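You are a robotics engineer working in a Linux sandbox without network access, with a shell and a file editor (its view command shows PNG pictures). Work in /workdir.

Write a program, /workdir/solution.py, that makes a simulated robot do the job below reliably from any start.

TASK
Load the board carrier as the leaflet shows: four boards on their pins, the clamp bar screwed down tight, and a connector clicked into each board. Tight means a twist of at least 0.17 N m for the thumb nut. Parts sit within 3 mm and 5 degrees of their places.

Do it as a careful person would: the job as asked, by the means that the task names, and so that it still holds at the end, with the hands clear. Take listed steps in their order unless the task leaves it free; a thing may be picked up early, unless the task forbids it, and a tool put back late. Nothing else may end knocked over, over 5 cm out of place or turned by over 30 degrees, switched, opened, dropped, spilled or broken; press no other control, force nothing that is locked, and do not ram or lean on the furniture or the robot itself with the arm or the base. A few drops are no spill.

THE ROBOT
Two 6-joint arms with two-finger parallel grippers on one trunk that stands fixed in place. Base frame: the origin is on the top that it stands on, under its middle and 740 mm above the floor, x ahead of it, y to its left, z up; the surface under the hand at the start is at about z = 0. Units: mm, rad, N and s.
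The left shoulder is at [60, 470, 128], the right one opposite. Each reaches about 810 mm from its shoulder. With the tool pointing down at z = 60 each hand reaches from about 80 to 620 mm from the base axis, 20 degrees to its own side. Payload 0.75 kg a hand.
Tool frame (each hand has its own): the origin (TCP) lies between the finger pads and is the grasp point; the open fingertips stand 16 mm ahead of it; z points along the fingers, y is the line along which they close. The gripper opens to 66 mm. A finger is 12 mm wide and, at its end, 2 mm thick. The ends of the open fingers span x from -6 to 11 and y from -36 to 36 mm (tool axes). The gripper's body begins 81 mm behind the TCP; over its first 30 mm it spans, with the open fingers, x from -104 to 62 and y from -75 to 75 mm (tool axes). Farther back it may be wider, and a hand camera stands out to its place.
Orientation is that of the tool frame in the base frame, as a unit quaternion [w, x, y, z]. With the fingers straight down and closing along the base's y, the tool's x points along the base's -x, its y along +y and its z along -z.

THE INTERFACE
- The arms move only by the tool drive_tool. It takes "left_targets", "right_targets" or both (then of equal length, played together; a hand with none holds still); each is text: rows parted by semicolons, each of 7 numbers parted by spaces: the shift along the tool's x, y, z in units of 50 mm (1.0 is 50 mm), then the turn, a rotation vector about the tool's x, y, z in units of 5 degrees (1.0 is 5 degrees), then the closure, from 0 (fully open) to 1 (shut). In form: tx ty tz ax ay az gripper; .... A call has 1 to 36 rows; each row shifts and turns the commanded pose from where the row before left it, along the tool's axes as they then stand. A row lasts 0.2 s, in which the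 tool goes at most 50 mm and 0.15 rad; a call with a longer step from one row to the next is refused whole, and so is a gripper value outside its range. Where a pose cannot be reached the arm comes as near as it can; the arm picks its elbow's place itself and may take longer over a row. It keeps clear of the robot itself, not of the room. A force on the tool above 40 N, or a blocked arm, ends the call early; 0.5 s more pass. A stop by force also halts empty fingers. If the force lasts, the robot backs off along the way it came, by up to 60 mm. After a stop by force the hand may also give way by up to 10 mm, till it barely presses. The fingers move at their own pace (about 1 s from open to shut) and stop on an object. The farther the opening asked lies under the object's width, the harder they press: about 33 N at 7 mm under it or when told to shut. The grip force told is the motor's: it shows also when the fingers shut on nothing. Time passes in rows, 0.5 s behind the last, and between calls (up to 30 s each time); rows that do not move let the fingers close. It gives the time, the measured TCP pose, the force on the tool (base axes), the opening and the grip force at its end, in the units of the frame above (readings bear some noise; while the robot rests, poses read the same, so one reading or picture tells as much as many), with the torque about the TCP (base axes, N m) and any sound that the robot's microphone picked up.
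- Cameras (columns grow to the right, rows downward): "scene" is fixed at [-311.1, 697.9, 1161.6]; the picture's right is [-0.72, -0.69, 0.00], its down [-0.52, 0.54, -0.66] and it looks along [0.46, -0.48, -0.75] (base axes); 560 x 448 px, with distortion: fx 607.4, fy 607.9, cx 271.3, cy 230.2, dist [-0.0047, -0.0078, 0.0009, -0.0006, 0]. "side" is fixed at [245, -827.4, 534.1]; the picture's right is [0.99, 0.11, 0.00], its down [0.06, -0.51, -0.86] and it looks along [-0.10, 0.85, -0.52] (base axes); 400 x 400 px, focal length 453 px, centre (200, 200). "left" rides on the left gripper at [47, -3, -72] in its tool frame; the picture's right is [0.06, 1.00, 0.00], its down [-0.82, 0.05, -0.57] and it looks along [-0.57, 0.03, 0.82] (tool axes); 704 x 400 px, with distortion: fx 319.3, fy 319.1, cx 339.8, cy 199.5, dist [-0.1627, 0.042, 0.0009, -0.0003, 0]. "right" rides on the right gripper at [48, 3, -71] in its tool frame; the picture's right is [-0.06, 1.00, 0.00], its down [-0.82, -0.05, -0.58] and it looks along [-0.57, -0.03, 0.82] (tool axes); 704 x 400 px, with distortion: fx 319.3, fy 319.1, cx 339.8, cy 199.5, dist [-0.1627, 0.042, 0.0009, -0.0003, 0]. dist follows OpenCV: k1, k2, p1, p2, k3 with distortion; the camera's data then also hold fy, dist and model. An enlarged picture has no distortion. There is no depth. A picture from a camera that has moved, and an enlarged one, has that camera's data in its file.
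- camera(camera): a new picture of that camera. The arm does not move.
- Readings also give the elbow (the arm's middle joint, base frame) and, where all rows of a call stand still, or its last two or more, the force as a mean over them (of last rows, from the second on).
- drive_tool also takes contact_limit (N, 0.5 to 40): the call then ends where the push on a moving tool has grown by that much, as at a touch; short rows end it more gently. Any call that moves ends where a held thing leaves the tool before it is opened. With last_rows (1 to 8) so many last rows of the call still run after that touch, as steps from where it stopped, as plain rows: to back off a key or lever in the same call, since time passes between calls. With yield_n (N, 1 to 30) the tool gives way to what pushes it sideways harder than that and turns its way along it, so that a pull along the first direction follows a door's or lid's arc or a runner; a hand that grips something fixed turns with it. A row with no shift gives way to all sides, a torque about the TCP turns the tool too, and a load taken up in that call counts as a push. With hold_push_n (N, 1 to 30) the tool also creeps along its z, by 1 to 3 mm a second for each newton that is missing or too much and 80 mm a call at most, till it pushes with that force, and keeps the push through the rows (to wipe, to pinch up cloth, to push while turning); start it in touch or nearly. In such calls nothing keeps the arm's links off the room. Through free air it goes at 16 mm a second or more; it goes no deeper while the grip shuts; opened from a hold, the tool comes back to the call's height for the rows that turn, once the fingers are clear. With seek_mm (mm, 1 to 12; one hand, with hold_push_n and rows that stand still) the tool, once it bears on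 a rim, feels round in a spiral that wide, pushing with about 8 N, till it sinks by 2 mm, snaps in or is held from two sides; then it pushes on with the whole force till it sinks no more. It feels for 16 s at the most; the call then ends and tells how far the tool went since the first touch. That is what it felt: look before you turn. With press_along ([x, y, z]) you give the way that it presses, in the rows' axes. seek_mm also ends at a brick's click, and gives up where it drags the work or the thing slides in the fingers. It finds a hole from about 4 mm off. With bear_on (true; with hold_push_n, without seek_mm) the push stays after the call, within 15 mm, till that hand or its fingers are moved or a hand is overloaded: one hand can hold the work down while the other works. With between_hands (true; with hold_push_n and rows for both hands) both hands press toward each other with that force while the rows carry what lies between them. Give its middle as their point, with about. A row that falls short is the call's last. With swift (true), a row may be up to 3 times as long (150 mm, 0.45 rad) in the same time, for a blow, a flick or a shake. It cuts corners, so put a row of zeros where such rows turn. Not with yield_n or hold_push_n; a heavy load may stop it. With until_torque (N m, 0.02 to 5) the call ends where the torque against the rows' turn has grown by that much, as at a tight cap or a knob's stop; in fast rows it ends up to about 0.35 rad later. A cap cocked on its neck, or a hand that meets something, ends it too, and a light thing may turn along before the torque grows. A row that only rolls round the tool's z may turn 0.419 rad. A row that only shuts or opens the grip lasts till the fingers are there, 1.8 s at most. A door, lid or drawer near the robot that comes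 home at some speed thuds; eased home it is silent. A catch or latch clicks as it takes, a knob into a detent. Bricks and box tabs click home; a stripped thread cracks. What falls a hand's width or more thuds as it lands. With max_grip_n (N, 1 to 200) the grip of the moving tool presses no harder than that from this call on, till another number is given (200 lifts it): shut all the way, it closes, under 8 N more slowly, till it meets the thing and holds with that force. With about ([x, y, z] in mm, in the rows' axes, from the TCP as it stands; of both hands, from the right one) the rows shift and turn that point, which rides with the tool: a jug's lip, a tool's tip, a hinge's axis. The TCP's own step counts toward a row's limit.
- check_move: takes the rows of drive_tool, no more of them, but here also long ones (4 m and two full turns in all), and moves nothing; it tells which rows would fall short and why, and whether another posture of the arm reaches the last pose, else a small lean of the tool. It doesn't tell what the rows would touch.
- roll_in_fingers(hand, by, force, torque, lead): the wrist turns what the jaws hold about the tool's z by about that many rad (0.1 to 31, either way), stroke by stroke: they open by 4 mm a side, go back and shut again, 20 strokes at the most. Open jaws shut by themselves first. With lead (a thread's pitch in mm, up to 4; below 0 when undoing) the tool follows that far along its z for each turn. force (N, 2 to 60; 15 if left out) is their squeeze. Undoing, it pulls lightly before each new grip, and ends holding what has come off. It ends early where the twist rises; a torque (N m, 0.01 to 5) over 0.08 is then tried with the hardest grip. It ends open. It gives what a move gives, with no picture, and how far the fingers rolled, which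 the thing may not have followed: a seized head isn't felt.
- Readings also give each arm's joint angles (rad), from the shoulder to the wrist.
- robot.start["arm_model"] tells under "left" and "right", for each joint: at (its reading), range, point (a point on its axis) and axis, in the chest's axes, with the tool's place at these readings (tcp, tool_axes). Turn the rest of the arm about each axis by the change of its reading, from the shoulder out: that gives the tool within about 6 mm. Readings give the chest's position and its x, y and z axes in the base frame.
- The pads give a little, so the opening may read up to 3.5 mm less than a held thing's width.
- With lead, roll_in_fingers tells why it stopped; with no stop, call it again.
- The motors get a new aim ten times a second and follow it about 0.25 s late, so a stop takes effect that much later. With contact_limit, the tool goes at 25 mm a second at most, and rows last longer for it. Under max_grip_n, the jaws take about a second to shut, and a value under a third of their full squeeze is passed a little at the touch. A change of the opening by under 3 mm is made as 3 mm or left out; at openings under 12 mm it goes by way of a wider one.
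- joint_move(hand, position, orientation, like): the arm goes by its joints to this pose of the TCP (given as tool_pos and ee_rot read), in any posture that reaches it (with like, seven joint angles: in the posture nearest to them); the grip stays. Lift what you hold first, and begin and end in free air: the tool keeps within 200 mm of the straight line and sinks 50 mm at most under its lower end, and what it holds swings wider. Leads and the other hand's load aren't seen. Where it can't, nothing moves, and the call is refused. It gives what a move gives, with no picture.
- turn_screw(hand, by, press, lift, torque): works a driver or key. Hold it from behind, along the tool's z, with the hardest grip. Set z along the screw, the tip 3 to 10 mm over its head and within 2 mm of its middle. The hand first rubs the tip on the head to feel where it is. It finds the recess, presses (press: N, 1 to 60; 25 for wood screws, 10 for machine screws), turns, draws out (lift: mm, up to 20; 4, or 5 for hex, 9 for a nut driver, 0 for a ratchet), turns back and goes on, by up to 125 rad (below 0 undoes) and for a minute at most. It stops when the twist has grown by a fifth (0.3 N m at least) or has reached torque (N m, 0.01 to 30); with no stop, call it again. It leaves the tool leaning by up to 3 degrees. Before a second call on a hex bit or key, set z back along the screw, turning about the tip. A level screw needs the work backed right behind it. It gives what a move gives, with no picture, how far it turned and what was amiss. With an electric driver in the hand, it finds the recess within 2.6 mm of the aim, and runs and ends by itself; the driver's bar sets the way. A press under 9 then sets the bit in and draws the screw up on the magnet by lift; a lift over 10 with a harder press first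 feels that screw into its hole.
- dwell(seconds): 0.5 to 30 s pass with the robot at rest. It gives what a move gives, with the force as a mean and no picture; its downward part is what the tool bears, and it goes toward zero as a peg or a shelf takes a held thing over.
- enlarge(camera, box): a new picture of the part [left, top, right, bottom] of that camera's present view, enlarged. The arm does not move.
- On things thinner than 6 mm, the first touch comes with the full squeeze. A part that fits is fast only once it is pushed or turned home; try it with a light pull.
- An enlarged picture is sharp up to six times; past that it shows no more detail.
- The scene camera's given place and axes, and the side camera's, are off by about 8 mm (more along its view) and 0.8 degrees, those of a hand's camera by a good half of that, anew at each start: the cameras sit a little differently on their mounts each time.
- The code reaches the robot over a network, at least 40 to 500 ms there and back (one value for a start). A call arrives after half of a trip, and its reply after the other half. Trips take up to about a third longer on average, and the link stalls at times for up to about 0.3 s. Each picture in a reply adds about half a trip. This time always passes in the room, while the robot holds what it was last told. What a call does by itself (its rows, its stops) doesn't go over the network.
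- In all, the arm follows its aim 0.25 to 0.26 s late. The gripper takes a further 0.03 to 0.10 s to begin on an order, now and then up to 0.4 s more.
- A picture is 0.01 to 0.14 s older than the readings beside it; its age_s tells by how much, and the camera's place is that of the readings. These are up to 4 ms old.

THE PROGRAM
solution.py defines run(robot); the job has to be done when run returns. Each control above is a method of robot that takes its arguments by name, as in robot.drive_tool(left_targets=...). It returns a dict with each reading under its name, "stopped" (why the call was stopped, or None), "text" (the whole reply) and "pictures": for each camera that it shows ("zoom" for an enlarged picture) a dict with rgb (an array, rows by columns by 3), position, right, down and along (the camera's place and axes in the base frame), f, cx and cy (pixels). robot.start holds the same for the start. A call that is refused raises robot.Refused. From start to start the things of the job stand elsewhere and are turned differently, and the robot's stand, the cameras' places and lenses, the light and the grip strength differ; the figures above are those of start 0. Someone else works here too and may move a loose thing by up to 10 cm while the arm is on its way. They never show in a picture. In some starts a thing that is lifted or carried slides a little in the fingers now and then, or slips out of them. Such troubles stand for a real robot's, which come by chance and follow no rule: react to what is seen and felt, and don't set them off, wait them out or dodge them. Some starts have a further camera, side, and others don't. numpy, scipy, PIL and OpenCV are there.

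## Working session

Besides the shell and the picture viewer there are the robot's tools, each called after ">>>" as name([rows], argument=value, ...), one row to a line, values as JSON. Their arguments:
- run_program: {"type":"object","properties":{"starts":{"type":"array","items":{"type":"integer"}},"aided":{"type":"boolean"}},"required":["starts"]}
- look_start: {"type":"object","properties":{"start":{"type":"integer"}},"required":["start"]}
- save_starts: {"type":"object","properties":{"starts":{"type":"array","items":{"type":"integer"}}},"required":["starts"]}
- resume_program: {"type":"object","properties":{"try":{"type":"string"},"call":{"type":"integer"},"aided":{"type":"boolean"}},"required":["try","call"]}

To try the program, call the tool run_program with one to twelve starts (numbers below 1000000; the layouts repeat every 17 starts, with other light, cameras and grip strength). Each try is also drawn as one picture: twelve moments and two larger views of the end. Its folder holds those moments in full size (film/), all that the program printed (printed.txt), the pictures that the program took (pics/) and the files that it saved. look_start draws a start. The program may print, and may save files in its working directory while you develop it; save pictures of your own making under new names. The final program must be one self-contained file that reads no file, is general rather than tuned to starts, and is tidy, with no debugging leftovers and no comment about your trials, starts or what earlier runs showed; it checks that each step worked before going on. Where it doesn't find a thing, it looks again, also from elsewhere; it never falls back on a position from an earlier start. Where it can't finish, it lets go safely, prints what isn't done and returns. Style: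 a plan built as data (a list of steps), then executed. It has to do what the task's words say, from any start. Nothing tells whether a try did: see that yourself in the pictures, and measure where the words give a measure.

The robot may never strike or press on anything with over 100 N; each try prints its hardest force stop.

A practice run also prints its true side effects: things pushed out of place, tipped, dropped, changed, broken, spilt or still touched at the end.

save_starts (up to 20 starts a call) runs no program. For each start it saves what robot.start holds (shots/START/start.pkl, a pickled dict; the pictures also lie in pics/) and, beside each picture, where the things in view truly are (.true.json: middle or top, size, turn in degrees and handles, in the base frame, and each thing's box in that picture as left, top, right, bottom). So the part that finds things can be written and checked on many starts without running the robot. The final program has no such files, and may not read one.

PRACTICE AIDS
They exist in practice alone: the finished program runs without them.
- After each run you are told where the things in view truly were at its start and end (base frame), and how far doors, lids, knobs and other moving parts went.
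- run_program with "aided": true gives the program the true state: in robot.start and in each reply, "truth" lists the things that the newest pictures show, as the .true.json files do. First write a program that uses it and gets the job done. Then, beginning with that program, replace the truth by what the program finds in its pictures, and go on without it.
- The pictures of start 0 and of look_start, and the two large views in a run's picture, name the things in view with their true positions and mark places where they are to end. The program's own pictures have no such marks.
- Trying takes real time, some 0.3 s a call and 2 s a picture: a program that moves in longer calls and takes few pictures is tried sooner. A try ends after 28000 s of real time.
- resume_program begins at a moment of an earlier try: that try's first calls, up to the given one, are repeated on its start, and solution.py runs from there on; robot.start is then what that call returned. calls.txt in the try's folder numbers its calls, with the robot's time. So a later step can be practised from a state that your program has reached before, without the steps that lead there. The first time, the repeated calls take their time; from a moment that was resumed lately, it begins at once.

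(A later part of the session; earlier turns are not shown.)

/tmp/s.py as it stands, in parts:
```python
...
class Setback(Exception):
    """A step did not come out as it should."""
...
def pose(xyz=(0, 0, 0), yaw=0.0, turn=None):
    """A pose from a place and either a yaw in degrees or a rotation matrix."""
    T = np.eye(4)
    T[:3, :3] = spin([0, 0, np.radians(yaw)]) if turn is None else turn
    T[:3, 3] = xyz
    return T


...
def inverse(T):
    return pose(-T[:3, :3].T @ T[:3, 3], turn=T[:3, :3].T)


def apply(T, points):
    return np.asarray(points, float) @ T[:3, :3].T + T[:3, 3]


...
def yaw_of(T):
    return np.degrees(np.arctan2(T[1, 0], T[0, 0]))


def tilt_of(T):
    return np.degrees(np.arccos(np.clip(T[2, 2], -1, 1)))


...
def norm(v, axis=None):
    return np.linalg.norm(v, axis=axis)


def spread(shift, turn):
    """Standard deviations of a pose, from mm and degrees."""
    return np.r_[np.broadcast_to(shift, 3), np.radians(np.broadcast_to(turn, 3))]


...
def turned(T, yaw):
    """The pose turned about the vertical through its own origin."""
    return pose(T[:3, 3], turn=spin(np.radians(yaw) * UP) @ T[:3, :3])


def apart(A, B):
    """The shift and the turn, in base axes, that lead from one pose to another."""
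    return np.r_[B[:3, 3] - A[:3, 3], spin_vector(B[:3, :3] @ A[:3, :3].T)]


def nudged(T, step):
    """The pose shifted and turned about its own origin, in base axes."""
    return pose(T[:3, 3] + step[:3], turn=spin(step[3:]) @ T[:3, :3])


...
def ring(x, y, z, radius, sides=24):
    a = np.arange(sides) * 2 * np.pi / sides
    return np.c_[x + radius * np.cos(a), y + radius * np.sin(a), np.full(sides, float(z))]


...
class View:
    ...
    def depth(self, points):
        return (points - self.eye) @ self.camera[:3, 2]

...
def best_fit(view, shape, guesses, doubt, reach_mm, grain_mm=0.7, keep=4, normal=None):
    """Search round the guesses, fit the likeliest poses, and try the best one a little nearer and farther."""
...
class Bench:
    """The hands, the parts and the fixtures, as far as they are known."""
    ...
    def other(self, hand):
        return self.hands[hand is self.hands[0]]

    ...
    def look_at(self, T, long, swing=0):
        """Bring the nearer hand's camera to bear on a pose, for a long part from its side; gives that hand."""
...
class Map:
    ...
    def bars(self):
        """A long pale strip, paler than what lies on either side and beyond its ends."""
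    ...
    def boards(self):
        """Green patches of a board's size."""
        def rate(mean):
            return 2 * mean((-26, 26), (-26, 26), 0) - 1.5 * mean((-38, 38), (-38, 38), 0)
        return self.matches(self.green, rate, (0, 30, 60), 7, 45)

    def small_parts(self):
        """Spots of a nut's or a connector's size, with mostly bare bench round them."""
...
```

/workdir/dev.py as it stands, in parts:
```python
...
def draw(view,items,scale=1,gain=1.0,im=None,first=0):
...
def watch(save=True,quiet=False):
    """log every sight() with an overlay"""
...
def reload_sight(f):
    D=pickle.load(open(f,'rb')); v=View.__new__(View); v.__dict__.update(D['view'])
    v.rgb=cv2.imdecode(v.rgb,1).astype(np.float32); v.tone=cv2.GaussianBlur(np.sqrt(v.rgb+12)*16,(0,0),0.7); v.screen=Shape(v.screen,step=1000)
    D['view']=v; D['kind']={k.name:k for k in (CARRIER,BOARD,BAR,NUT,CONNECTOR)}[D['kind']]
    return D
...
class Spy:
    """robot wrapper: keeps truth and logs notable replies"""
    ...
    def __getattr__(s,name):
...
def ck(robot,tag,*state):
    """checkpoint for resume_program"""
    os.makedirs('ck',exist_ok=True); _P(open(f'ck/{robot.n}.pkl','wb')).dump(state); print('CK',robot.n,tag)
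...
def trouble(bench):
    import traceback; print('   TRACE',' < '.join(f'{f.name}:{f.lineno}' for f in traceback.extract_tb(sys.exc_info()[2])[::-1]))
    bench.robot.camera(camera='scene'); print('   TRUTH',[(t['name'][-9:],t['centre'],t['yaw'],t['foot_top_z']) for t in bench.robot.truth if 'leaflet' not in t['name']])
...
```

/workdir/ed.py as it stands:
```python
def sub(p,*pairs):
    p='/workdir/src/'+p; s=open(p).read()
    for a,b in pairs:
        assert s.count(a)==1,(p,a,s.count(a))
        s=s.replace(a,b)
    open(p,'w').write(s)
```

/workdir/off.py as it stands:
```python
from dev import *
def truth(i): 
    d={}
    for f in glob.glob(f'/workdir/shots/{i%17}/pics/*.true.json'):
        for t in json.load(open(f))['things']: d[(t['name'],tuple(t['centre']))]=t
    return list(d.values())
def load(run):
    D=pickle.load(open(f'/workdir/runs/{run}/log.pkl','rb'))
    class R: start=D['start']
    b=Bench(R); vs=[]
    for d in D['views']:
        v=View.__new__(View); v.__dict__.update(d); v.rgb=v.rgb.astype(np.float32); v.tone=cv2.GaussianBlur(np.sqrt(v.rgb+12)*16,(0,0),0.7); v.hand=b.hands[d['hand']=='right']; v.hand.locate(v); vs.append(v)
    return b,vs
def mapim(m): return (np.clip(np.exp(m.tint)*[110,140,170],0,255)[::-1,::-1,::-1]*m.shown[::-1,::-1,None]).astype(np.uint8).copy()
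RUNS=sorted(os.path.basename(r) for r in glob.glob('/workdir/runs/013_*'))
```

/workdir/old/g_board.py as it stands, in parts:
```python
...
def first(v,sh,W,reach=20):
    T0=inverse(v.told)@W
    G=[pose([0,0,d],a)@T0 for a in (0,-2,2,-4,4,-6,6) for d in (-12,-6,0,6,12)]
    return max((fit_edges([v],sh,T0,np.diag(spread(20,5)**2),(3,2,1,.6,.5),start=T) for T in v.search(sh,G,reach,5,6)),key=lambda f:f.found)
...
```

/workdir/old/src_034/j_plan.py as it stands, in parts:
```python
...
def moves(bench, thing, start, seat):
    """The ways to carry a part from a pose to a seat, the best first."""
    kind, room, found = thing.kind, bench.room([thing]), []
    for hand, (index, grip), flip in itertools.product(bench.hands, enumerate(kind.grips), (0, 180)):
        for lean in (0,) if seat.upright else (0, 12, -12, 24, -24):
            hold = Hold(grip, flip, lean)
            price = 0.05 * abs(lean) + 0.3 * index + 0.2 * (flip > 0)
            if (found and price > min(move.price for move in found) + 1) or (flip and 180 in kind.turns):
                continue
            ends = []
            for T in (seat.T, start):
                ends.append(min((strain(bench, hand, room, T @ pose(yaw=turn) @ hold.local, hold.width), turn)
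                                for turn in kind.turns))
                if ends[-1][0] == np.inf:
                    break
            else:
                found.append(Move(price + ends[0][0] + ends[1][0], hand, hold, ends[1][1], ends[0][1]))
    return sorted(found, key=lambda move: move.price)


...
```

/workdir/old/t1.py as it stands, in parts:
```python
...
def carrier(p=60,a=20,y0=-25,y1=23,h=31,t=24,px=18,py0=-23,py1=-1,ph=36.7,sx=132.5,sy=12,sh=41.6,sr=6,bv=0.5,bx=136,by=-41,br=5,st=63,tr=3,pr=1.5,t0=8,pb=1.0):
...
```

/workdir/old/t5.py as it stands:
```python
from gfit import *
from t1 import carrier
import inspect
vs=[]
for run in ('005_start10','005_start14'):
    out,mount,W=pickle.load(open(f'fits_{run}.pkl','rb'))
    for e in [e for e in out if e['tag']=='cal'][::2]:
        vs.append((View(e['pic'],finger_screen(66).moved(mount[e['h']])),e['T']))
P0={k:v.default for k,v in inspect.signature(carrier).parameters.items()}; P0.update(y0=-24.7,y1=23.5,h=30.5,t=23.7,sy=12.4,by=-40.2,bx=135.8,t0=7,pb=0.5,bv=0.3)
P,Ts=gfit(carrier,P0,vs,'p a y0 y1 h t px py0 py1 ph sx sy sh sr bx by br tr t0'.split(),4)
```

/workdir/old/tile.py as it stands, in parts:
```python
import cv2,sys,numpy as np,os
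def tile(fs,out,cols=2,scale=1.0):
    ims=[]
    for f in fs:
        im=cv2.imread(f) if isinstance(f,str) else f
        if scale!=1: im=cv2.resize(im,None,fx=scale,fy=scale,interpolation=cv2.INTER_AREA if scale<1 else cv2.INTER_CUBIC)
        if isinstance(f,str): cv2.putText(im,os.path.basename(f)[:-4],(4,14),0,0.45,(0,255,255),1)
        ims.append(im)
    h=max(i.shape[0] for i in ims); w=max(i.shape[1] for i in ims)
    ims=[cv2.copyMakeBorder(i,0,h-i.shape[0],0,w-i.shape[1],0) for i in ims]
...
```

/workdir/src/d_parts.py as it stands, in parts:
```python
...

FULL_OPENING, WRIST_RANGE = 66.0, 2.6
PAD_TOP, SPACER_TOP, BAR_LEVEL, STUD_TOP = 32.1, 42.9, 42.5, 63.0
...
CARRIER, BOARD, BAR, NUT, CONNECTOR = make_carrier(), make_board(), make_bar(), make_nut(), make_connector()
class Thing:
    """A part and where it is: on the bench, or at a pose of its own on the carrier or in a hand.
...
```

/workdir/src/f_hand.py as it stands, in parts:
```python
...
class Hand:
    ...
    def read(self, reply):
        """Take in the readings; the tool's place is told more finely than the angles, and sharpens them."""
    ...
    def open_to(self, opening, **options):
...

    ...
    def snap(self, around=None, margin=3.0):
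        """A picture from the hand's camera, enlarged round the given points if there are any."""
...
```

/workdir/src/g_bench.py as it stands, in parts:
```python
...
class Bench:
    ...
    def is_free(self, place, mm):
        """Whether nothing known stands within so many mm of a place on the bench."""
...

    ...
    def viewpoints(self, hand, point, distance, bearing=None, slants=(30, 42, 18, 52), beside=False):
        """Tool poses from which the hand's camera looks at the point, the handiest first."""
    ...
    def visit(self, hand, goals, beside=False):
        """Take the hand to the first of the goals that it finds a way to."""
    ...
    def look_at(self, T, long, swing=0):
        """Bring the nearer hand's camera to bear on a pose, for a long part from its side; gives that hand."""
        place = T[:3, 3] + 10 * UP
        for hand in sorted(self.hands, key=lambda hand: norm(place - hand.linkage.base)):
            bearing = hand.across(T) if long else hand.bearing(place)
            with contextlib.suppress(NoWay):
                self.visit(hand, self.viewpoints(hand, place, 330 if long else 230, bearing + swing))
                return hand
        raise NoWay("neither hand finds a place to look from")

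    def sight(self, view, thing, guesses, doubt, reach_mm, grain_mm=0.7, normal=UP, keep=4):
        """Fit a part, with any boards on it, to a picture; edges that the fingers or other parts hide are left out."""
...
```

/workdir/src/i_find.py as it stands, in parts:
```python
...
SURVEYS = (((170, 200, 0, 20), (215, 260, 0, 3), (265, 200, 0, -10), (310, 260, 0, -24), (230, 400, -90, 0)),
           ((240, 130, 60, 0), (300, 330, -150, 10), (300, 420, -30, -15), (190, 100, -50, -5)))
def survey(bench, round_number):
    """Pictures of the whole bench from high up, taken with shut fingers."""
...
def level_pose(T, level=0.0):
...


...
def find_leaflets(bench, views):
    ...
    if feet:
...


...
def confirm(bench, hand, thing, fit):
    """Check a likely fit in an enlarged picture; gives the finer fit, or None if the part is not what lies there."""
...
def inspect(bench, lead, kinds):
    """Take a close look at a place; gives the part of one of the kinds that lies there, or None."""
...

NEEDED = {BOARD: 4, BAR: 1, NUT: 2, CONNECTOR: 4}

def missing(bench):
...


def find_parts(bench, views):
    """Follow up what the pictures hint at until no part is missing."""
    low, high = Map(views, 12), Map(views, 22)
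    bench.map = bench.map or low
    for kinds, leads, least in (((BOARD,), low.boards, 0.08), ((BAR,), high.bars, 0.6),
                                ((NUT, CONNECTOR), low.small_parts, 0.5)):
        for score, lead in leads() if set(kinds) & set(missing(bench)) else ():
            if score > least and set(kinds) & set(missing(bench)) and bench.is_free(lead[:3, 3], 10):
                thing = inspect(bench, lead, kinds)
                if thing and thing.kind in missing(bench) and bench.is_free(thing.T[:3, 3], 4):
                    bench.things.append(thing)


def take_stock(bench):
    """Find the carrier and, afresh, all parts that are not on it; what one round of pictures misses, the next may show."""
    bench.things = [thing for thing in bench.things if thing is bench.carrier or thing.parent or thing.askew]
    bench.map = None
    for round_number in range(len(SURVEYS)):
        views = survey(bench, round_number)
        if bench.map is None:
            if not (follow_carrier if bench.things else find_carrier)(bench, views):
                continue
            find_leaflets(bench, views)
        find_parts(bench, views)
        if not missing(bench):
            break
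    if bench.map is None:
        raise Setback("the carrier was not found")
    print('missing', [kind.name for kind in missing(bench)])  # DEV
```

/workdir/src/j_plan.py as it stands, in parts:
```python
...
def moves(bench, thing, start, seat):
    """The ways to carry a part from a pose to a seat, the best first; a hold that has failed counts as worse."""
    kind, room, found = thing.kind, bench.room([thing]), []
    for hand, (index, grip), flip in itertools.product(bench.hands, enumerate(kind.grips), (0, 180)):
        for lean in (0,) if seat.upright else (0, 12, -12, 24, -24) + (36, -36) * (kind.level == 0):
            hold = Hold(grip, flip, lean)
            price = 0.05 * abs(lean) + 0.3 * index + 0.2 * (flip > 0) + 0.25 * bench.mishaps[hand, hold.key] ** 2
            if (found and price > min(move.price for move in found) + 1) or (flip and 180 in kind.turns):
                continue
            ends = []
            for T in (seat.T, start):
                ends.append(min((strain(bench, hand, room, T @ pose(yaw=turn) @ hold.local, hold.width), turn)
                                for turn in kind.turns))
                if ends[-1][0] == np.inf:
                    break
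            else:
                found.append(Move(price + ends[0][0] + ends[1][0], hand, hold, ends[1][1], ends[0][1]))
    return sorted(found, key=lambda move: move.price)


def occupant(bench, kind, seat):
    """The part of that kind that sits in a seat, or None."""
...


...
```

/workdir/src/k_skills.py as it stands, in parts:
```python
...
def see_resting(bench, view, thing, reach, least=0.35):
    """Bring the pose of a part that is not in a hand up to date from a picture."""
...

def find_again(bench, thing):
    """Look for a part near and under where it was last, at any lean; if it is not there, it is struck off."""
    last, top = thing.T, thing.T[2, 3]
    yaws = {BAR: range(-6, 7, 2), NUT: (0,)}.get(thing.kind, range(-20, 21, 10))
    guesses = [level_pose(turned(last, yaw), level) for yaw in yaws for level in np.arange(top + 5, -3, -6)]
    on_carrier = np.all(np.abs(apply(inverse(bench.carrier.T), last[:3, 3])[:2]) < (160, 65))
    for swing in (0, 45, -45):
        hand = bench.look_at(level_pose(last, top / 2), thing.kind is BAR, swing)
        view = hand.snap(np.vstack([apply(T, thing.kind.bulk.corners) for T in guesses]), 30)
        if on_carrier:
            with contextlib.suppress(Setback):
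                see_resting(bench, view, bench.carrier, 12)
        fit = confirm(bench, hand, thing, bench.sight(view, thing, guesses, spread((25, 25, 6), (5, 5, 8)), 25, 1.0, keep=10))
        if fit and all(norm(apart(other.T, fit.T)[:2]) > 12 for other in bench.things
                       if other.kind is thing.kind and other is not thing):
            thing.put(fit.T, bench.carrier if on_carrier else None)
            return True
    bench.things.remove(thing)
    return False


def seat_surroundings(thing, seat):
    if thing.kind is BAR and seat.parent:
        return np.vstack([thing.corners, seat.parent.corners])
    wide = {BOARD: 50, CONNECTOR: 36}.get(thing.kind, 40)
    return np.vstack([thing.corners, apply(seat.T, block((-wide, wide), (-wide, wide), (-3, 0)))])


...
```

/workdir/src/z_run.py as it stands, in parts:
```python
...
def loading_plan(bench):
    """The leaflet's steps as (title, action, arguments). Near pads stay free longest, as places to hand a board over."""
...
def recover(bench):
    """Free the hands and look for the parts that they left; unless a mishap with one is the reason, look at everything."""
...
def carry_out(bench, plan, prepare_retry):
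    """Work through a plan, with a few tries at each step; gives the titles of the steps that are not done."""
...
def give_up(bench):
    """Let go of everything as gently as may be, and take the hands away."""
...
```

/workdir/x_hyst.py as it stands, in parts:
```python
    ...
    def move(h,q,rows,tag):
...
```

```bash
cd /workdir; grep -E "^ *(5|6|7|8|9|10|11|34|35|36) " runs/039_start47/log.txt | cut -c1-150; python3 tile.py v/a.png 2 1 runs/039_start47/o/002.jpg runs/039_start47/o/00[6-9].jpg; cat fstat.sh; bash fstat.sh runs/037*/log.txt; grep -h "left the tool" runs/03[0-7]*/log.txt | grep ^setback | cut -c1-90
```

```text
  5 sight_car r carri f=0.54 L=5305 at [295.8 -21.3   0.2] yaw 77.1 tilt 0.4 d [ 2.2  2.   0.2 -0.2 -0.3  8.2] 0.5s
  6 sight_car r carri f=0.37 L=5285 at [298.7 -20.3  -3.4] yaw -102.8 tilt 1.5 d [ 5.1  2.9 -3.4 -0.4 -1.5  8.2] 0.5s
  7 inspect l board f=0.40 L=850 at [281.4 299.7  10.6] yaw -139.9 tilt 0.3 d [ -3.4   1.6  -1.4  -0.1  -0.5 160.1] 0.3s
  8 confirm l board f=0.38 L=845 at [281.6 298.9   9.6] yaw -139.7 tilt 1.0 d [ 0.2 -0.7 -1.   0.6 -0.3  0.2] 0.1s
  9 inspect l board f=0.34 L=894 at [315.2 655.9  12.2] yaw 0.6 tilt 0.8 d [  7.2 -36.1   0.2   0.6   0.4   0.6] 0.3s
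 10 confirm l board f=0.30 L=894 at [315.2 655.8  11.1] yaw 0.7 tilt 1.4 d [ 0.  -0.1 -1.   0.7  0.1  0.1] 0.1s
 11 inspect l bar f=0.94 L=843 at [440.1  29.2  11.9] yaw 87.4 tilt 0.2 d [ 5.3  2.  -0.1  0.1  0.1  4.4] 0.1s
 34 inspect l board f=0.39 L=850 at [281.2 299.7  10.4] yaw -139.7 tilt 0.7 d [ -3.5   1.7  -1.6  -0.4  -0.8 160.3] 0.3s
 35 confirm l board f=0.41 L=845 at [281.3 299.3  10.3] yaw -139.5 tilt 1.2 d [ 0.1 -0.4 -0.1  0.4 -0.3  0.2] 0.1s
 36 sight_car r carri f=0.55 L=5294 at [295.3 -21.9   0. ] yaw 77.1 tilt 0.4 d [-0.4 -0.6  0.  -0.3 -0.2  8. ] 0.5s
#!/bin/bash
# fstat.sh LOGS : found-share percentiles per caller/kind
cat "$@" | grep -E "^ *[0-9]+ [a-z_]+ [lr] [a-z]+ f=" | awk '{print $2"_"$4, substr($5,3)}' | python3 -c "
import sys,collections
d=collections.defaultdict(list)
for l in sys.stdin:
    k,f=l.split(); d[k].append(float(f))
import numpy as np
for k,v in sorted(d.items()): print(k,len(v),np.percentile(v,[0,2,10,50,90]).round(2))
"
confirm_bar 6 [0.87 0.87 0.88 0.92 0.92]
confirm_board 27 [0.24 0.28 0.55 0.62 0.7 ]
confirm_conne 40 [0.5  0.51 0.53 0.6  0.69]
confirm_nut 14 [0.69 0.69 0.69 0.74 0.84]
find_agai_board 1 [0.55 0.55 0.55 0.55 0.55]
find_agai_nut 3 [0.03 0.06 0.19 0.82 0.86]
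inspect_bar 6 [0.88 0.88 0.9  0.92 0.93]
inspect_board 27 [0.25 0.29 0.38 0.55 0.62]
inspect_conne 55 [0.15 0.15 0.17 0.55 0.66]
inspect_nut 55 [0.11 0.12 0.13 0.19 0.73]
look_acro_bar 5 [0.82 0.82 0.83 0.86 0.9 ]
see_held_bar 10 [0.59 0.6  0.64 0.81 0.82]
see_held_board 82 [0.18 0.19 0.55 0.64 0.72]
see_held_conne 72 [0.51 0.53 0.63 0.68 0.74]
see_held_nut 34 [0.68 0.69 0.76 0.82 0.87]
see_nut_nut 40 [0.59 0.61 0.64 0.75 0.82]
see_resti_bar 15 [0.83 0.84 0.87 0.92 0.95]
see_resti_board 76 [0.19 0.22 0.64 0.7  0.77]
see_resti_carri 288 [0.36 0.46 0.52 0.6  0.67]
see_resti_conne 70 [0.5  0.54 0.57 0.65 0.7 ]
see_resti_nut 40 [0.66 0.67 0.68 0.74 0.81]
see_seat_board 84 [0.36 0.49 0.55 0.65 0.77]
sight_car_carri 104 [0.44 0.45 0.46 0.55 0.68]
setback at 'thumb nut 1 on its stud': the left hand was stopped: stopped in row 6 (left ha
setback at 'thumb nut 2 on its stud': the right hand was stopped: stopped in row 7 (right 
setback at 'thumb nut 1 on its stud': the left hand was stopped: stopped in row 10 (left h
```

View /workdir/v/a.png

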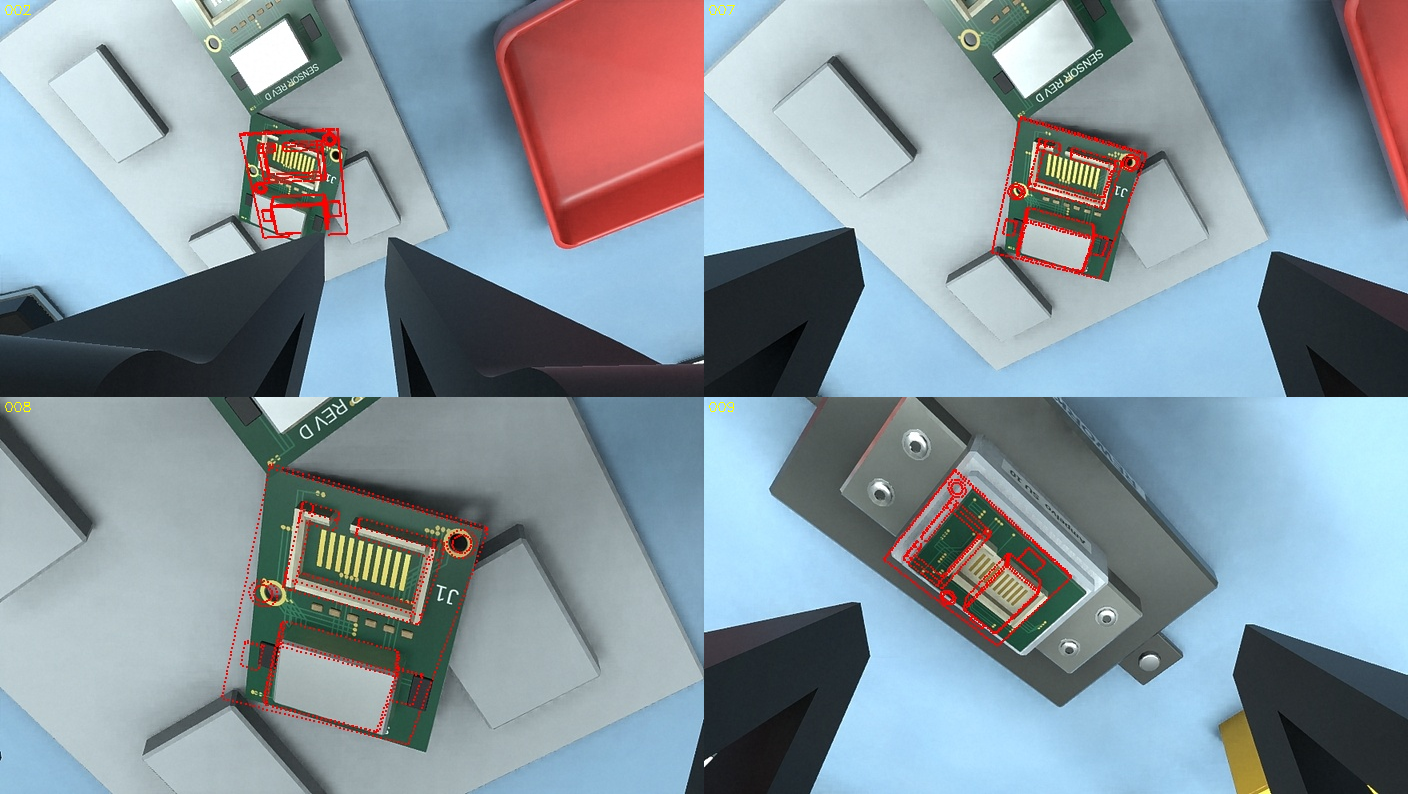

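```bash
cd /workdir; python3 - <<'EOF'
from ed import sub
s=open('src/k_skills.py').read()
a=s.index('def find_again('); b=s.index('def seat_surroundings')
s=s[:a]+s[b:]
open('src/k_skills.py','w').write(s)
sub('i_find.py',
('''NEEDED = {''','''def is_over_carrier(bench, T, margin):
    return np.all(np.abs(apply(inverse(bench.carrier.T), T[:3, 3])[:2]) < np.add((150, 55), margin))


def fit_fallen(bench, view, thing, places):
    """The best fit of a part that lies near one of the places, at any height, yaw and lean."""
    kind, fits = thing.kind, []
    yaws = {BAR: range(-24, 25, 2), NUT: (0,)}.get(kind, range(0, 360, 10))
    leans = [np.radians(4 if kind is BAR else 12) * ring(0, 0, 0, radius, sides) for radius, sides in ((0, 1), (1, 6), (2, 10))]

    def merit(fit):
        known = any(norm(apart(other.T, fit.T)[:2]) < 12 for other in bench.things if other.kind is kind and other is not thing)
        return 0 if known else fit.found * min(1, fit.length / kind.outline)

    for T in places:
        levels = range(3, 60 if is_over_carrier(bench, T, 30) else 20, 12)
        guesses = [level_pose(turned(T, yaw), level) for yaw in yaws for level in levels]
        fits.append(bench.sight(view, thing, guesses, spread((25, 25, 6), 8), 25, 1.0))
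    for fit in sorted(fits, key=merit)[-3:]:
        away = (fit.T[:3, 3] - view.eye) / view.depth(fit.T[:3, 3])
        guesses = [nudged(level_pose(turned(fit.T, yaw), fit.T[2, 3]), np.r_[mm * away, lean])
                   for lean in np.vstack(leans) for yaw in ((0, -2, 2) if kind is BAR else (0, -6, 6)) for mm in (0, -10, 10)]
        fits.append(bench.sight(view, thing, guesses, spread(8, 8), 6, 0.7, None, 8))
    best = max(fits, key=merit)
    return best if merit(best) else Fit(best.T)


def find_fallen(bench, thing, offsets, swing=0):
    """Look round a part's pose for where it has come to lie; says whether it was found."""
    places = [pose((x, y, 0)) @ level_pose(thing.T, 12) for x in offsets for y in offsets]
    hand = bench.look_at(level_pose(thing.T, 12), thing.kind is BAR or len(places) > 1, swing)
    view = hand.snap(np.vstack([apply(T, thing.kind.bulk.corners) for T in places]), 35)
    if is_over_carrier(bench, thing.T, 30):
        with contextlib.suppress(Setback):
            see_resting(bench, view, bench.carrier, 12)
    fit = confirm(bench, hand, thing, fit_fallen(bench, view, thing, places))
    if fit:
        thing.put(fit.T, bench.carrier if is_over_carrier(bench, fit.T, 5) else None)
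        thing.askew = True
    return bool(fit)


def find_again(bench, thing):
    """Look for a part that was left askew, from several sides; if it is not there, it is struck off."""
    for swing in (0, 50, -50):
        with contextlib.suppress(NoWay):
            if find_fallen(bench, thing, (0, -45, 45), swing):
                return True
    bench.things.remove(thing)
    return False


NEEDED = {'''))
EOF
cat > t10.py <<'EOF'
import sys; from dev import *
class B:
    def __init__(s,view):
        s.things=[]; s.carrier=Thing(CARRIER,pose((290,-24,0),77)); s.scr=view.screen
    def sight(s,view,thing,guesses,doubt,reach,grain=0.7,normal=UP,keep=4):
        f=best_fit(view,thing.kind.shape,guesses,doubt,reach,grain,keep,normal); print('  ',round(f.found,2),round(f.length),f.T[:3,3].round(1),round(yaw_of(f.T),1),round(tilt_of(f.T),1)); return f
ims=[]
for n in (2,3,4,7,9):
    D=reload_sight(f'runs/039_start47/o/{n:03d}.pkl'); v=D['view']; b=B(v); th=Thing(BOARD,D['guesses'][0]); t=time.time()
    if n<7: b.things=[Thing(BOARD,pose((222,326,12),-89))]
    offs=(0,-45,45) if n<7 else (0,)
    f=fit_fallen(b,v,th,[pose((x,y,0))@level_pose(th.T,12) for x in offs for y in offs]); print(n,round(f.found,2),time.time()-t)
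    cv2.imwrite(f'v/f{n}.png',draw(v,[(BOARD.shape,f.T)]))
EOF
python3 t10.py
```

```text
   0.32 766 [282.  311.6  23.3] -134.6 5.4
   0.63 822 [282.9 299.8   9. ] -133.7 14.3
   0.13 789 [314.7 342.8   3.2] -88.5 8.7
   0.33 740 [260.1 321.3  15.9] 47.5 2.0
   0.4 868 [279.1 295.3   6.6] -133.7 14.7
   0.18 376 [233.2 351.9   7.6] 179.0 9.9
   0.17 838 [311.6 314.8  -2.3] 89.1 6.8
   0.19 494 [308.5 273.6   0.8] -115.1 3.9
   0.11 703 [352.9 378.5  14.3] -179.1 14.6
   0.34 751 [265.1 317.9   7. ] 46.5 19.9
   0.64 823 [282.9 299.8   8.8] -133.7 14.3
   0.63 820 [282.8 299.9   9.1] -133.7 14.5
2 0.64 3.40633225440979
   0.39 893 [281.2 297.4   4.4] -139.6 11.0
   0.77 828 [283.  300.7   8.5] -133.9 14.3
   0.16 655 [309.2 384.8   3.6] -2.1 7.7
   0.39 156 [224.3 338.4   0.7] 89.7 8.6
   0.4 908 [278.  295.    5.7] -134.7 9.1
   0.14 676 [252.9 344.1   2.5] 91.5 3.9
   0.06 308 [354.8 319.2   3.2] -163.6 2.3
   0.16 833 [312.6 303.1   1.5] -49.3 2.6
   0.29 11 [346.6 380.6  15.3] 107.1 0.3
   0.77 827 [283.1 300.7   8.4] -133.9 14.5
   0.77 851 [283.  300.7   8.5] -133.9 14.1
   0.77 827 [283.  300.7   8.5] -133.9 14.5
3 0.77 3.452641010284424
   0.4 670 [284.1 295.3   3.6] -132.9 8.6
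   0.48 650 [282.4 297.4   8.7] -133.1 7.3
   0.22 931 [311.6 372.5  25.8] 0.6 3.3
   0.51 272 [229.1 322.1   2. ] 178.4 9.1
   0.3 629 [275.7 301.    5.2] 44.1 7.5
   0.16 627 [236.5 340.2   9.2] 177.1 2.2
   0.17 857 [322.3 339.4  13.2] 178.6 1.6
   0.16 467 [317.5 283.6  12.3] 165.7 3.9
   0.18 923 [322.4 370.6  18.5] 0.7 9.2
   0.4 638 [282.5 296.9   3.9] 48.4 12.0
   0.56 668 [282.7 298.9   8.6] -133.6 14.1
   0.56 669 [282.7 299.    8.7] -133.6 14.1
4 0.56 3.416799545288086
   0.68 915 [283.2 300.2   8.6] -133.8 14.3
   0.67 912 [283.2 300.2   8.7] -133.8 14.3
7 0.68 0.6756129264831543
   0.35 900 [309.4 673.3   0.9] -0.6 4.4
   0.35 918 [304.4 666.3  19.6] -0.3 18.4
9 0.35 0.6762151718139648
```

```bash
cd /workdir; python3 - <<'EOF'
from ed import sub
sub('g_bench.py',
('''                self.visit(hand, self.viewpoints(hand, place, 330 if long else 230, bearing + swing))
                return hand
''','''                self.visit(hand, self.viewpoints(hand, place, 330 if long else 230, bearing + swing))
                if hand.closure > 0:
                    hand.open_to(FULL_OPENING)
                return hand
'''))
sub('i_find.py',
('''def find_parts(bench, views):
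    """Follow up what the pictures hint at until no part is missing."""
    low, high = Map(views, 12), Map(views, 22)
    bench.map = bench.map or low
    for kinds, leads, least in (((BOARD,), low.boards, 0.08), ((BAR,), high.bars, 0.6),
                                ((NUT, CONNECTOR), low.small_parts, 0.5)):
        for score, lead in leads() if set(kinds) & set(missing(bench)) else ():
            if score > least and set(kinds) & set(missing(bench)) and bench.is_free(lead[:3, 3], 10):
                thing = inspect(bench, lead, kinds)
                if thing and thing.kind in missing(bench) and bench.is_free(thing.T[:3, 3], 4):
                    bench.things.append(thing)
''','''def inspect_fallen(bench, lead, kinds):
    """Take a close look at a place; gives the part of one of the kinds that has fallen there, or None."""
    with contextlib.suppress(NoWay):
        return next((thing for thing in (Thing(kind, lead) for kind in kinds) if find_fallen(bench, thing, (0,))), None)


def leads(views):
    """Places where the pictures hint at parts, each with the kinds that it may hold."""
    low, high = Map(views, 12), Map(views, 22)
    return [(T, kinds) for kinds, rated, least in (((BOARD,), low.boards(), 0.08), ((BAR,), high.bars(), 0.6),
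                                                   ((NUT, CONNECTOR), low.small_parts(), 0.5))
            for score, T in rated if score > least]


def follow_up(bench, places, look):
    """Look at one place after another until no part is missing."""
    for lead, kinds in places:
        if set(kinds) & set(missing(bench)) and bench.is_free(lead[:3, 3], 10):
            thing = look(bench, lead, kinds)
            if thing and thing.kind in missing(bench) and bench.is_free(thing.T[:3, 3], 4):
                bench.things.append(thing)
'''),
('''    bench.things = [thing for thing in bench.things if thing is bench.carrier or thing.parent or thing.askew]
    bench.map = None
    for round_number in range(len(SURVEYS)):
        views = survey(bench, round_number)
        if bench.map is None:
            if not (follow_carrier if bench.things else find_carrier)(bench, views):
                continue
            find_leaflets(bench, views)
        find_parts(bench, views)
        if not missing(bench):
            break
    if bench.map is None:
        raise Setback("the carrier was not found")
''','''    loose = [thing for thing in bench.things if not (thing is bench.carrier or thing.parent or thing.askew)]
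    bench.things, bench.map, views = [thing for thing in bench.things if thing not in loose], None, []
    for round_number in range(len(SURVEYS)):
        views += survey(bench, round_number)
        if bench.map is None:
            if not (follow_carrier if bench.things else find_carrier)(bench, views):
                continue
            bench.map = Map(views, 12)
            find_leaflets(bench, views)
        places = [(thing.T, (thing.kind,)) for thing in loose] + leads(views)
        follow_up(bench, places, inspect)
        if not missing(bench):
            return
    if bench.map is None:
        raise Setback("the carrier was not found")
    follow_up(bench, places, inspect_fallen)
'''),
('''    print('missing', [kind.name for kind in missing(bench)])  # DEV
''','''    print('missing', [kind.name for kind in missing(bench)])  # DEV
'''))
sub('j_plan.py',
('''    """The ways to carry a part from a pose to a seat, the best first; a hold that has failed counts as worse."""
    kind, room, found = thing.kind, bench.room([thing]), []
''','''    """The ways to carry a part from a pose to a seat, the best first.

    A hold that has failed counts as worse, and so does reaching under a fallen part, which may lie on anything.
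    """
    kind, room, found = thing.kind, bench.room([thing]), []
    fallen = thing.askew and thing.parent is None and np.allclose(start, thing.T)
'''),
('''            if (found and price''','''            price += 3 * (fallen and apply(hold.local, FINGERTIP * UP)[2] < 0)
            if (found and price'''))
sub('d_parts.py',('FULL_OPENING, WRIST_RANGE = 66.0, 2.6','FULL_OPENING, FINGERTIP, WRIST_RANGE = 66.0, 16.0, 2.6'))
EOF
grep -n "def inspect" -A16 src/i_find.py | head -24; cat t5.py | head -40
```

```text
159:def inspect(bench, lead, kinds):
160-    """Take a close look at a place; gives the part of one of the kinds that lies there, or None."""
161-    try:
162-        hand = bench.look_at(level_pose(lead), BAR in kinds)
163-    except NoWay:
164-        return None
165-    things, reach = [Thing(kind, level_pose(lead, kind.level)) for kind in kinds], 35 if BOARD in kinds else 20
166-    view, rated = hand.snap(np.vstack([thing.corners for thing in things]), reach + 4), [(0, None)]
167-    for thing in things:
168-        yaws = {BAR: range(-4, 5), NUT: (0,)}.get(thing.kind, range(0, 360, 10))
169-        fit = bench.sight(view, thing, [turned(thing.T, yaw) for yaw in yaws], spread((reach, reach, 2), (0.7, 0.7, 8)),
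170-                          reach, 0.8 if NUT in kinds else 1.2, keep=6)
171-        fit = confirm(bench, hand, thing, fit)
172-        if fit:
173-            thing.put(level_pose(fit.T, thing.kind.level))
174-            rated.append((fit.found, thing))
175-    return max(rated, key=lambda item: item[0])[1]
--
237:def inspect_fallen(bench, lead, kinds):
238-    """Take a close look at a place; gives the part of one of the kinds that has fallen there, or None."""
239-    with contextlib.suppress(NoWay):
240-        return next((thing for thing in (Thing(kind, lead) for kind in kinds) if find_fallen(bench, thing, (0,))), None)
241-
242-
from off import *
KN={'board carrier':CARRIER,'sensor board':BOARD,'clamp bar':BAR,'thumb nut':NUT,'sensor connector':CONNECTOR}
LEAF={0:(559,0,0),8:(618,-116,0)}
def mk(i):
    class R: start=pickle.load(open(f'shots/{i}/start.pkl','rb'))
    b=Bench(R); tr=truth(i); feet=[]; occ=[]
    for t in tr:
        T=pose((*t['centre'][:2],0),t['yaw'])
        if t['name'] in KN:
            k=KN[t['name']]; th=Thing(k,raised(T,k.level)); b.things.append(th)
            if k is CARRIER: b.carrier=th
        if 'leaflet' in t['name']: feet.append(turned(T,90)@pose((-96,0,0)))
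        occ.append((T,np.array(t['size'][:2])/2))
    if i in LEAF: feet.append(pose(LEAF[i])@pose((-96,0,0)))
    b.leaflets=sum((leaflet_bulk(222).moved(T) for T in feet),Shape())
    class M:
        def is_bare(s,p,mm): return all(np.any(np.abs(apply(inverse(T),p)[:2])>h+mm) for T,h in occ)
    b.map=M()
    for h in b.hands: h.angles=h.solve(b.rest(h))
    return b
def go(b,h,T):
    o=b.other(h); side=np.sign(h.linkage.base[1])
    if -side*o.T[1,3]<200+max(0,120-side*T[1,3]): o.angles=o.solve(b.rest(o))
    try: b.route(h,T); ok=''
    except NoWay: ok='!ROUTE'
    h.angles=h.angles_for(T); return ok
def sim(b,verbose=True):
    out=[]
    for title,action,*args in loading_plan(b):
        if action is plug_in:
            bd=occupant(b,BOARD,args[0])
            if not bd: out.append('nob'); continue
            action,args=install,(CONNECTOR,Seat(bd,pose(SOCKET)))
        if action is install:
            k,seat=args; s=k.name[:3]
            for _ in range(3):
                try: th,st,m=next_leg(b,k,seat)
                except NoWay: s+=':!NOWAY'; break
                except Setback: s+=':none'; break
                h=m.hand; s+=f':{h.name[0]}{m.hold.width}/{m.hold.lean}/{m.price:.1f}'; h.opening=max(40,min(66,m.hold.width+16))
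```

```bash
cd /workdir; cat >> dev.py <<'EOF'

def dropping(robot,p,kinds=('board','bar','nut','connector')):
    """dev test of the recovery: open the fingers under way"""
    sys.stdout=open('log.txt','w',buffering=1); t=time.time(); watch(); spy=Spy(robot); G=globals()
    rng=np.random.default_rng(int(abs(robot.start['left_tool_pos'][0])*10+abs(robot.start['right_tool_pos'][1])*1000)); armed=[]; done=set(); old=G['pick']
    def pick(bench,thing,move):
        old(bench,thing,move); key=(thing.kind.name,sum(x.fitted for x in bench.things))
        if key not in done and thing.kind.name in kinds and rng.random()<p: armed.append((move.hand.name,move.hold.width,thing.kind.name))
        done.add(key)
    G['pick']=pick
    drive=spy.__getattr__('drive_tool')
    def drive_tool(**k):
        if armed and armed[0][0]+'_targets' in k:
            h,w,name=armed[0]; rows=k[h+'_targets'].split('; ')
            if len(rows)>=8:
                armed.clear(); n=int(min(rng.exponential(6),len(rows)-4))
                rows=rows[:n]+[r.rsplit(' ',1)[0]+f' {1-(w+5)/66:.3f}' for r in rows[n:n+4]]
                drive(**{h+'_targets':'; '.join(rows)}); r=dict(drive(**{h+'_targets':'0 0 0 0 0 0 1'})); r['stopped']=f'DROP {name} row {n} at {r[h+"_tool_pos"]}'
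                return r
        return drive(**k)
    spy.drive_tool=drive_tool
    b=Bench(spy); print(carry_out(b,[("cameras checked", get_ready), ("carrier and parts found", take_stock)], park))
    for title,action,*args in loading_plan(b):
        if action is plug_in and not occupant(b,BOARD,args[0]): continue
        if action in (run_down,tighten): continue
        for attempt in range(4):
            try:
                if attempt: recover(b)
                ck(spy,title,b,[(title,action,*args)]); action(b,*args); print('done:',title); break
            except (Setback,robot.Refused) as e:
                print(f"setback at '{title}': {e}"); trouble(b)
        else:
            print('NOT DONE',title)
            try: give_up(b)
            except Setback: pass
    print('WALL',time.time()-t)
EOF
python3 t5.py 3 14 2>&1 | tail -4 | cut -c1-330
cat > solution.py <<'EOF'
import sys; sys.path.insert(0,'/workdir'); import dev
def run(robot): dev.dropping(robot,0.7)
EOF
```

```text
3 boa:l54/24/2.8 boa:l44/0/1.0 boa:l44/0/0.3 boa:l54/0/0.6 bar:r16/12/0.9 nut:r24/0/0.0 [r5.2] nut:l24/0/0.0 [l5.2] con:r24/0/1.0 con:r24/0/0.3 con:r24/0/0.3 con:r12/24/2.6:l24/-12/1.1 6
14 boa:l54/24/4.4 boa:l44/0/1.7 boa:l44/0/0.3 boa:l54/0/0.6 bar:r16/0/0.3 nut:l24/0/0.1 [l5.2] nut:r24/0/0.0 [r5.2] con:r24/0/1.0 con:r24/0/0.3 con:r24/0/0.3 con:r24/36/2.1:r24/-12/1.1 8
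```

>>> run_program(starts=[51,53,54,55], aided=true)

```text
start 51: the program ran to its end; ended at 5077 s after 2296 calls; force stops 0; side effects: none; picture: runs/040_start51/film.png
truly, at the start (base frame, mm): board carrier middle [252.0, -47.0, 31.0], turned -91.0 degrees; sensor board middle [113.0, 235.0, 17.0], turned -64.0 degrees; sensor board middle [142.0, 167.0, 17.0], turned -69.0 degrees; sensor board middle [189.0, 269.0, 17.0], turned -67.0 degrees; sensor board middle [219.0, 201.0, 17.0], turned -63.0 degrees; clamp bar middle [355.0, -33.0, 17.0], turned -90.0 degrees; sensor connector middle [262.0, -397.0, 19.0], turned -13.0 degrees; sensor connector middle [364.0, -237.0, 19.0], turned -39.0 degrees; sensor connector middle [352.0, -293.0, 19.0], turned -164.0 degrees; sensor connector middle [371.0, -330.0, 19.0], turned 92.0 degrees; thumb nut middle [193.0, -232.0, 7.0], turned -72.0 degrees; thumb nut middle [201.0, -295.0, 7.0], turned 35.0 degrees; bar rest middle [355.0, -33.0, 6.0], turned -90.0 degrees; carrier leaflet middle [508.0, -75.0, 133.0], turned -88.0 degrees; board rest middle [166.0, 218.0, 6.0], turned -66.0 degrees; red scrap tray middle [265.0, 410.0, 15.0], turned -90.0 degrees
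truly, at the end (base frame, mm): board carrier middle [252.0, -47.0, 31.0], turned -91.0 degrees; sensor board middle [113.0, 235.0, 17.0], turned -64.0 degrees; sensor board middle [251.0, -137.0, 37.0], turned -91.0 degrees; sensor board middle [254.0, 43.0, 37.0], turned -91.0 degrees; sensor board middle [253.0, -17.0, 37.0], turned -91.0 degrees; clamp bar middle [322.0, -44.0, 5.0], turned -90.0 degrees; sensor connector middle [251.0, -431.0, 5.0], turned 5.0 degrees; sensor connector middle [235.0, -137.0, 53.0], turned -90.0 degrees; sensor connector middle [301.0, -295.0, 8.0], turned 25.0 degrees; sensor connector middle [371.0, -330.0, 19.0], turned 92.0 degrees; thumb nut middle [266.0, 85.0, 65.0], turned 111.0 degrees; thumb nut middle [262.0, -179.0, 65.0], turned -56.0 degrees; red scrap tray middle [265.0, 410.0, 15.0], turned -90.0 degrees; scorched sensor plug middle [364.0, 580.0, 19.0], turned -84.0 degrees; board rest middle [166.0, 218.0, 6.0], turned -66.0 degrees; sensor unit leaflet middle [554.0, 610.0, 133.0], turned -90.0 degrees

start 53: the program ran to its end; ended at 2164 s after 1118 calls; force stops 0; side effects: none; picture: runs/040_start53/film.png
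truly, at the start (base frame, mm): board carrier middle [323.0, -3.0, 31.0], turned -88.0 degrees; sensor board middle [317.0, 314.0, 17.0], turned -80.0 degrees; sensor board middle [327.0, 240.0, 17.0], turned -85.0 degrees; sensor board middle [400.0, 325.0, 17.0], turned -83.0 degrees; sensor board middle [410.0, 252.0, 17.0], turned -79.0 degrees; clamp bar middle [420.0, -20.0, 17.0], turned -90.0 degrees; sensor connector middle [409.0, -214.0, 19.0], turned 150.0 degrees; sensor connector middle [137.0, -61.0, 19.0], turned 16.0 degrees; sensor connector middle [358.0, -291.0, 19.0], turned -84.0 degrees; sensor connector middle [188.0, -106.0, 19.0], turned 136.0 degrees; thumb nut middle [478.0, -299.0, 7.0], turned 3.0 degrees; thumb nut middle [481.0, -62.0, 7.0], turned -142.0 degrees; board rest middle [364.0, 283.0, 6.0], turned -82.0 degrees; bar rest middle [420.0, -20.0, 6.0], turned -90.0 degrees; carrier leaflet middle [616.0, 75.0, 133.0], turned -91.0 degrees; red scrap tray middle [315.0, 460.0, 15.0], turned -90.0 degrees
truly, at the end (base frame, mm): board carrier middle [323.0, -3.0, 31.0], turned -88.0 degrees; sensor board middle [322.0, 26.0, 37.0], turned -88.0 degrees; sensor board middle [326.0, -93.0, 37.0], turned -88.0 degrees; sensor board middle [321.0, 87.0, 37.0], turned -88.0 degrees; sensor board middle [324.0, -34.0, 37.0], turned -88.0 degrees; clamp bar middle [335.0, -2.0, 47.0], turned -88.0 degrees; sensor connector middle [380.0, -245.0, 7.0], turned 135.0 degrees; sensor connector middle [309.0, -34.0, 53.0], turned -89.0 degrees; sensor connector middle [358.0, -291.0, 19.0], turned -84.0 degrees; sensor connector middle [310.0, -94.0, 53.0], turned -89.0 degrees; thumb nut middle [456.0, -326.0, 7.0], turned -46.0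 degrees; thumb nut middle [332.0, 129.0, 65.0], turned -158.0 degrees; red scrap tray middle [315.0, 460.0, 15.0], turned -90.0 degrees; board rest middle [364.0, 283.0, 6.0], turned -82.0 degrees; scorched sensor plug middle [414.0, 630.0, 19.0], turned -84.0 degrees; sensor unit leaflet middle [603.0, 660.0, 133.0], turned -90.0 degrees

start 54: the program ran to its end; ended at 1552 s after 754 calls; force stops 0; side effects: none; picture: runs/040_start54/film.png
truly, at the start (base frame, mm): board carrier middle [245.0, -33.0, 31.0], turned 79.0 degrees; sensor board middle [203.0, 278.0, 17.0], turned -66.0 degrees; sensor board middle [231.0, 209.0, 17.0], turned -71.0 degrees; sensor board middle [281.0, 309.0, 17.0], turned -69.0 degrees; sensor board middle [309.0, 241.0, 17.0], turned -65.0 degrees; clamp bar middle [423.0, -2.0, 17.0], turned -90.0 degrees; sensor connector middle [272.0, -241.0, 19.0], turned -125.0 degrees; sensor connector middle [126.0, -260.0, 19.0], turned -7.0 degrees; sensor connector middle [473.0, 7.0, 19.0], turned -138.0 degrees; sensor connector middle [135.0, -305.0, 19.0], turned -62.0 degrees; thumb nut middle [369.0, 37.0, 7.0], turned -28.0 degrees; thumb nut middle [335.0, -284.0, 7.0], turned 60.0 degrees; bar rest middle [423.0, -2.0, 6.0], turned -90.0 degrees; carrier leaflet middle [609.0, 16.0, 133.0], turned -88.0 degrees; board rest middle [256.0, 259.0, 6.0], turned -68.0 degrees
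truly, at the end (base frame, mm): board carrier middle [245.0, -33.0, 31.0], turned 79.0 degrees; sensor board middle [251.0, -4.0, 37.0], turned 78.0 degrees; sensor board middle [240.0, -63.0, 37.0], turned 79.0 degrees; sensor board middle [263.0, 55.0, 37.0], turned 78.0 degrees; sensor board middle [228.0, -121.0, 37.0], turned 79.0 degrees; clamp bar middle [234.0, -31.0, 47.0], turned 79.0 degrees; sensor connector middle [243.0, -124.0, 53.0], turned 79.0 degrees; sensor connector middle [255.0, -66.0, 53.0], turned 78.0 degrees; sensor connector middle [278.0, 52.0, 53.0], turned 78.0 degrees; sensor connector middle [266.0, -7.0, 53.0], turned 77.0 degrees; thumb nut middle [260.0, 99.0, 65.0], turned -34.0 degrees; thumb nut middle [207.0, -160.0, 65.0], turned -35.0 degrees; red scrap tray middle [315.0, 460.0, 15.0], turned -90.0 degrees; board rest middle [256.0, 259.0, 6.0], turned -68.0 degrees; scorched sensor plug middle [414.0, 630.0, 19.0], turned -84.0 degrees; sensor unit leaflet middle [603.0, 660.0, 133.0], turned -90.0 degrees

start 55: the program ran to its end; ended at 1524 s after 807 calls; force stops 0; side effects: none; picture: runs/040_start55/film.png
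truly, at the start (base frame, mm): board carrier middle [249.0, 14.0, 31.0], turned -98.0 degrees; sensor board middle [228.0, 356.0, 17.0], turned -76.0 degrees; sensor board middle [243.0, 284.0, 17.0], turned -81.0 degrees; sensor board middle [310.0, 374.0, 17.0], turned -79.0 degrees; sensor board middle [325.0, 302.0, 17.0], turned -75.0 degrees; clamp bar middle [365.0, 2.0, 17.0], turned -88.0 degrees; sensor connector middle [112.0, -175.0, 19.0], turned 25.0 degrees; sensor connector middle [428.0, -264.0, 19.0], turned -170.0 degrees; sensor connector middle [117.0, -280.0, 19.0], turned 169.0 degrees; thumb nut middle [421.0, -82.0, 7.0], turned 91.0 degrees; thumb nut middle [235.0, -175.0, 7.0], turned -28.0 degrees; bar rest middle [365.0, 2.0, 6.0], turned -88.0 degrees; carrier leaflet middle [560.0, 53.0, 133.0], turned -86.0 degrees; board rest middle [277.0, 329.0, 6.0], turned -78.0 degrees; red scrap tray middle [265.0, 510.0, 15.0], turned -90.0 degrees
truly, at the end (base frame, mm): board carrier middle [250.0, 14.0, 31.0], turned -98.0 degrees; sensor board middle [253.0, 43.0, 37.0], turned -98.0 degrees; sensor board middle [238.0, -76.0, 37.0], turned -98.0 degrees; sensor board middle [261.0, 103.0, 37.0], turned -98.0 degrees; sensor board middle [246.0, -16.0, 37.0], turned -98.0 degrees; clamp bar middle [261.0, 12.0, 47.0], turned -97.0 degrees; sensor connector middle [222.0, -74.0, 53.0], turned -97.0 degrees; sensor connector middle [238.0, 45.0, 53.0], turned -98.0 degrees; sensor connector middle [246.0, 105.0, 53.0], turned -98.0 degrees; sensor connector middle [231.0, -14.0, 53.0], turned -98.0 degrees; thumb nut middle [279.0, 143.0, 65.0], turned 59.0 degrees; thumb nut middle [244.0, -119.0, 65.0], turned -107.0 degrees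; red scrap tray middle [265.0, 510.0, 15.0], turned -90.0 degrees; board rest middle [277.0, 329.0, 6.0], turned -78.0 degrees; scorched sensor plug middle [364.0, 680.0, 19.0], turned -84.0 degrees; sensor unit leaflet middle [553.0, 710.0, 133.0], turned -90.0 degrees
/workdir/src/c_view.py:181: RuntimeWarning: Mean of empty slice.
  ray = apply(best.T, view.edges(shape, best.T)[:, :3].mean(0)) - view.eye
  ret = um.true_divide(
```

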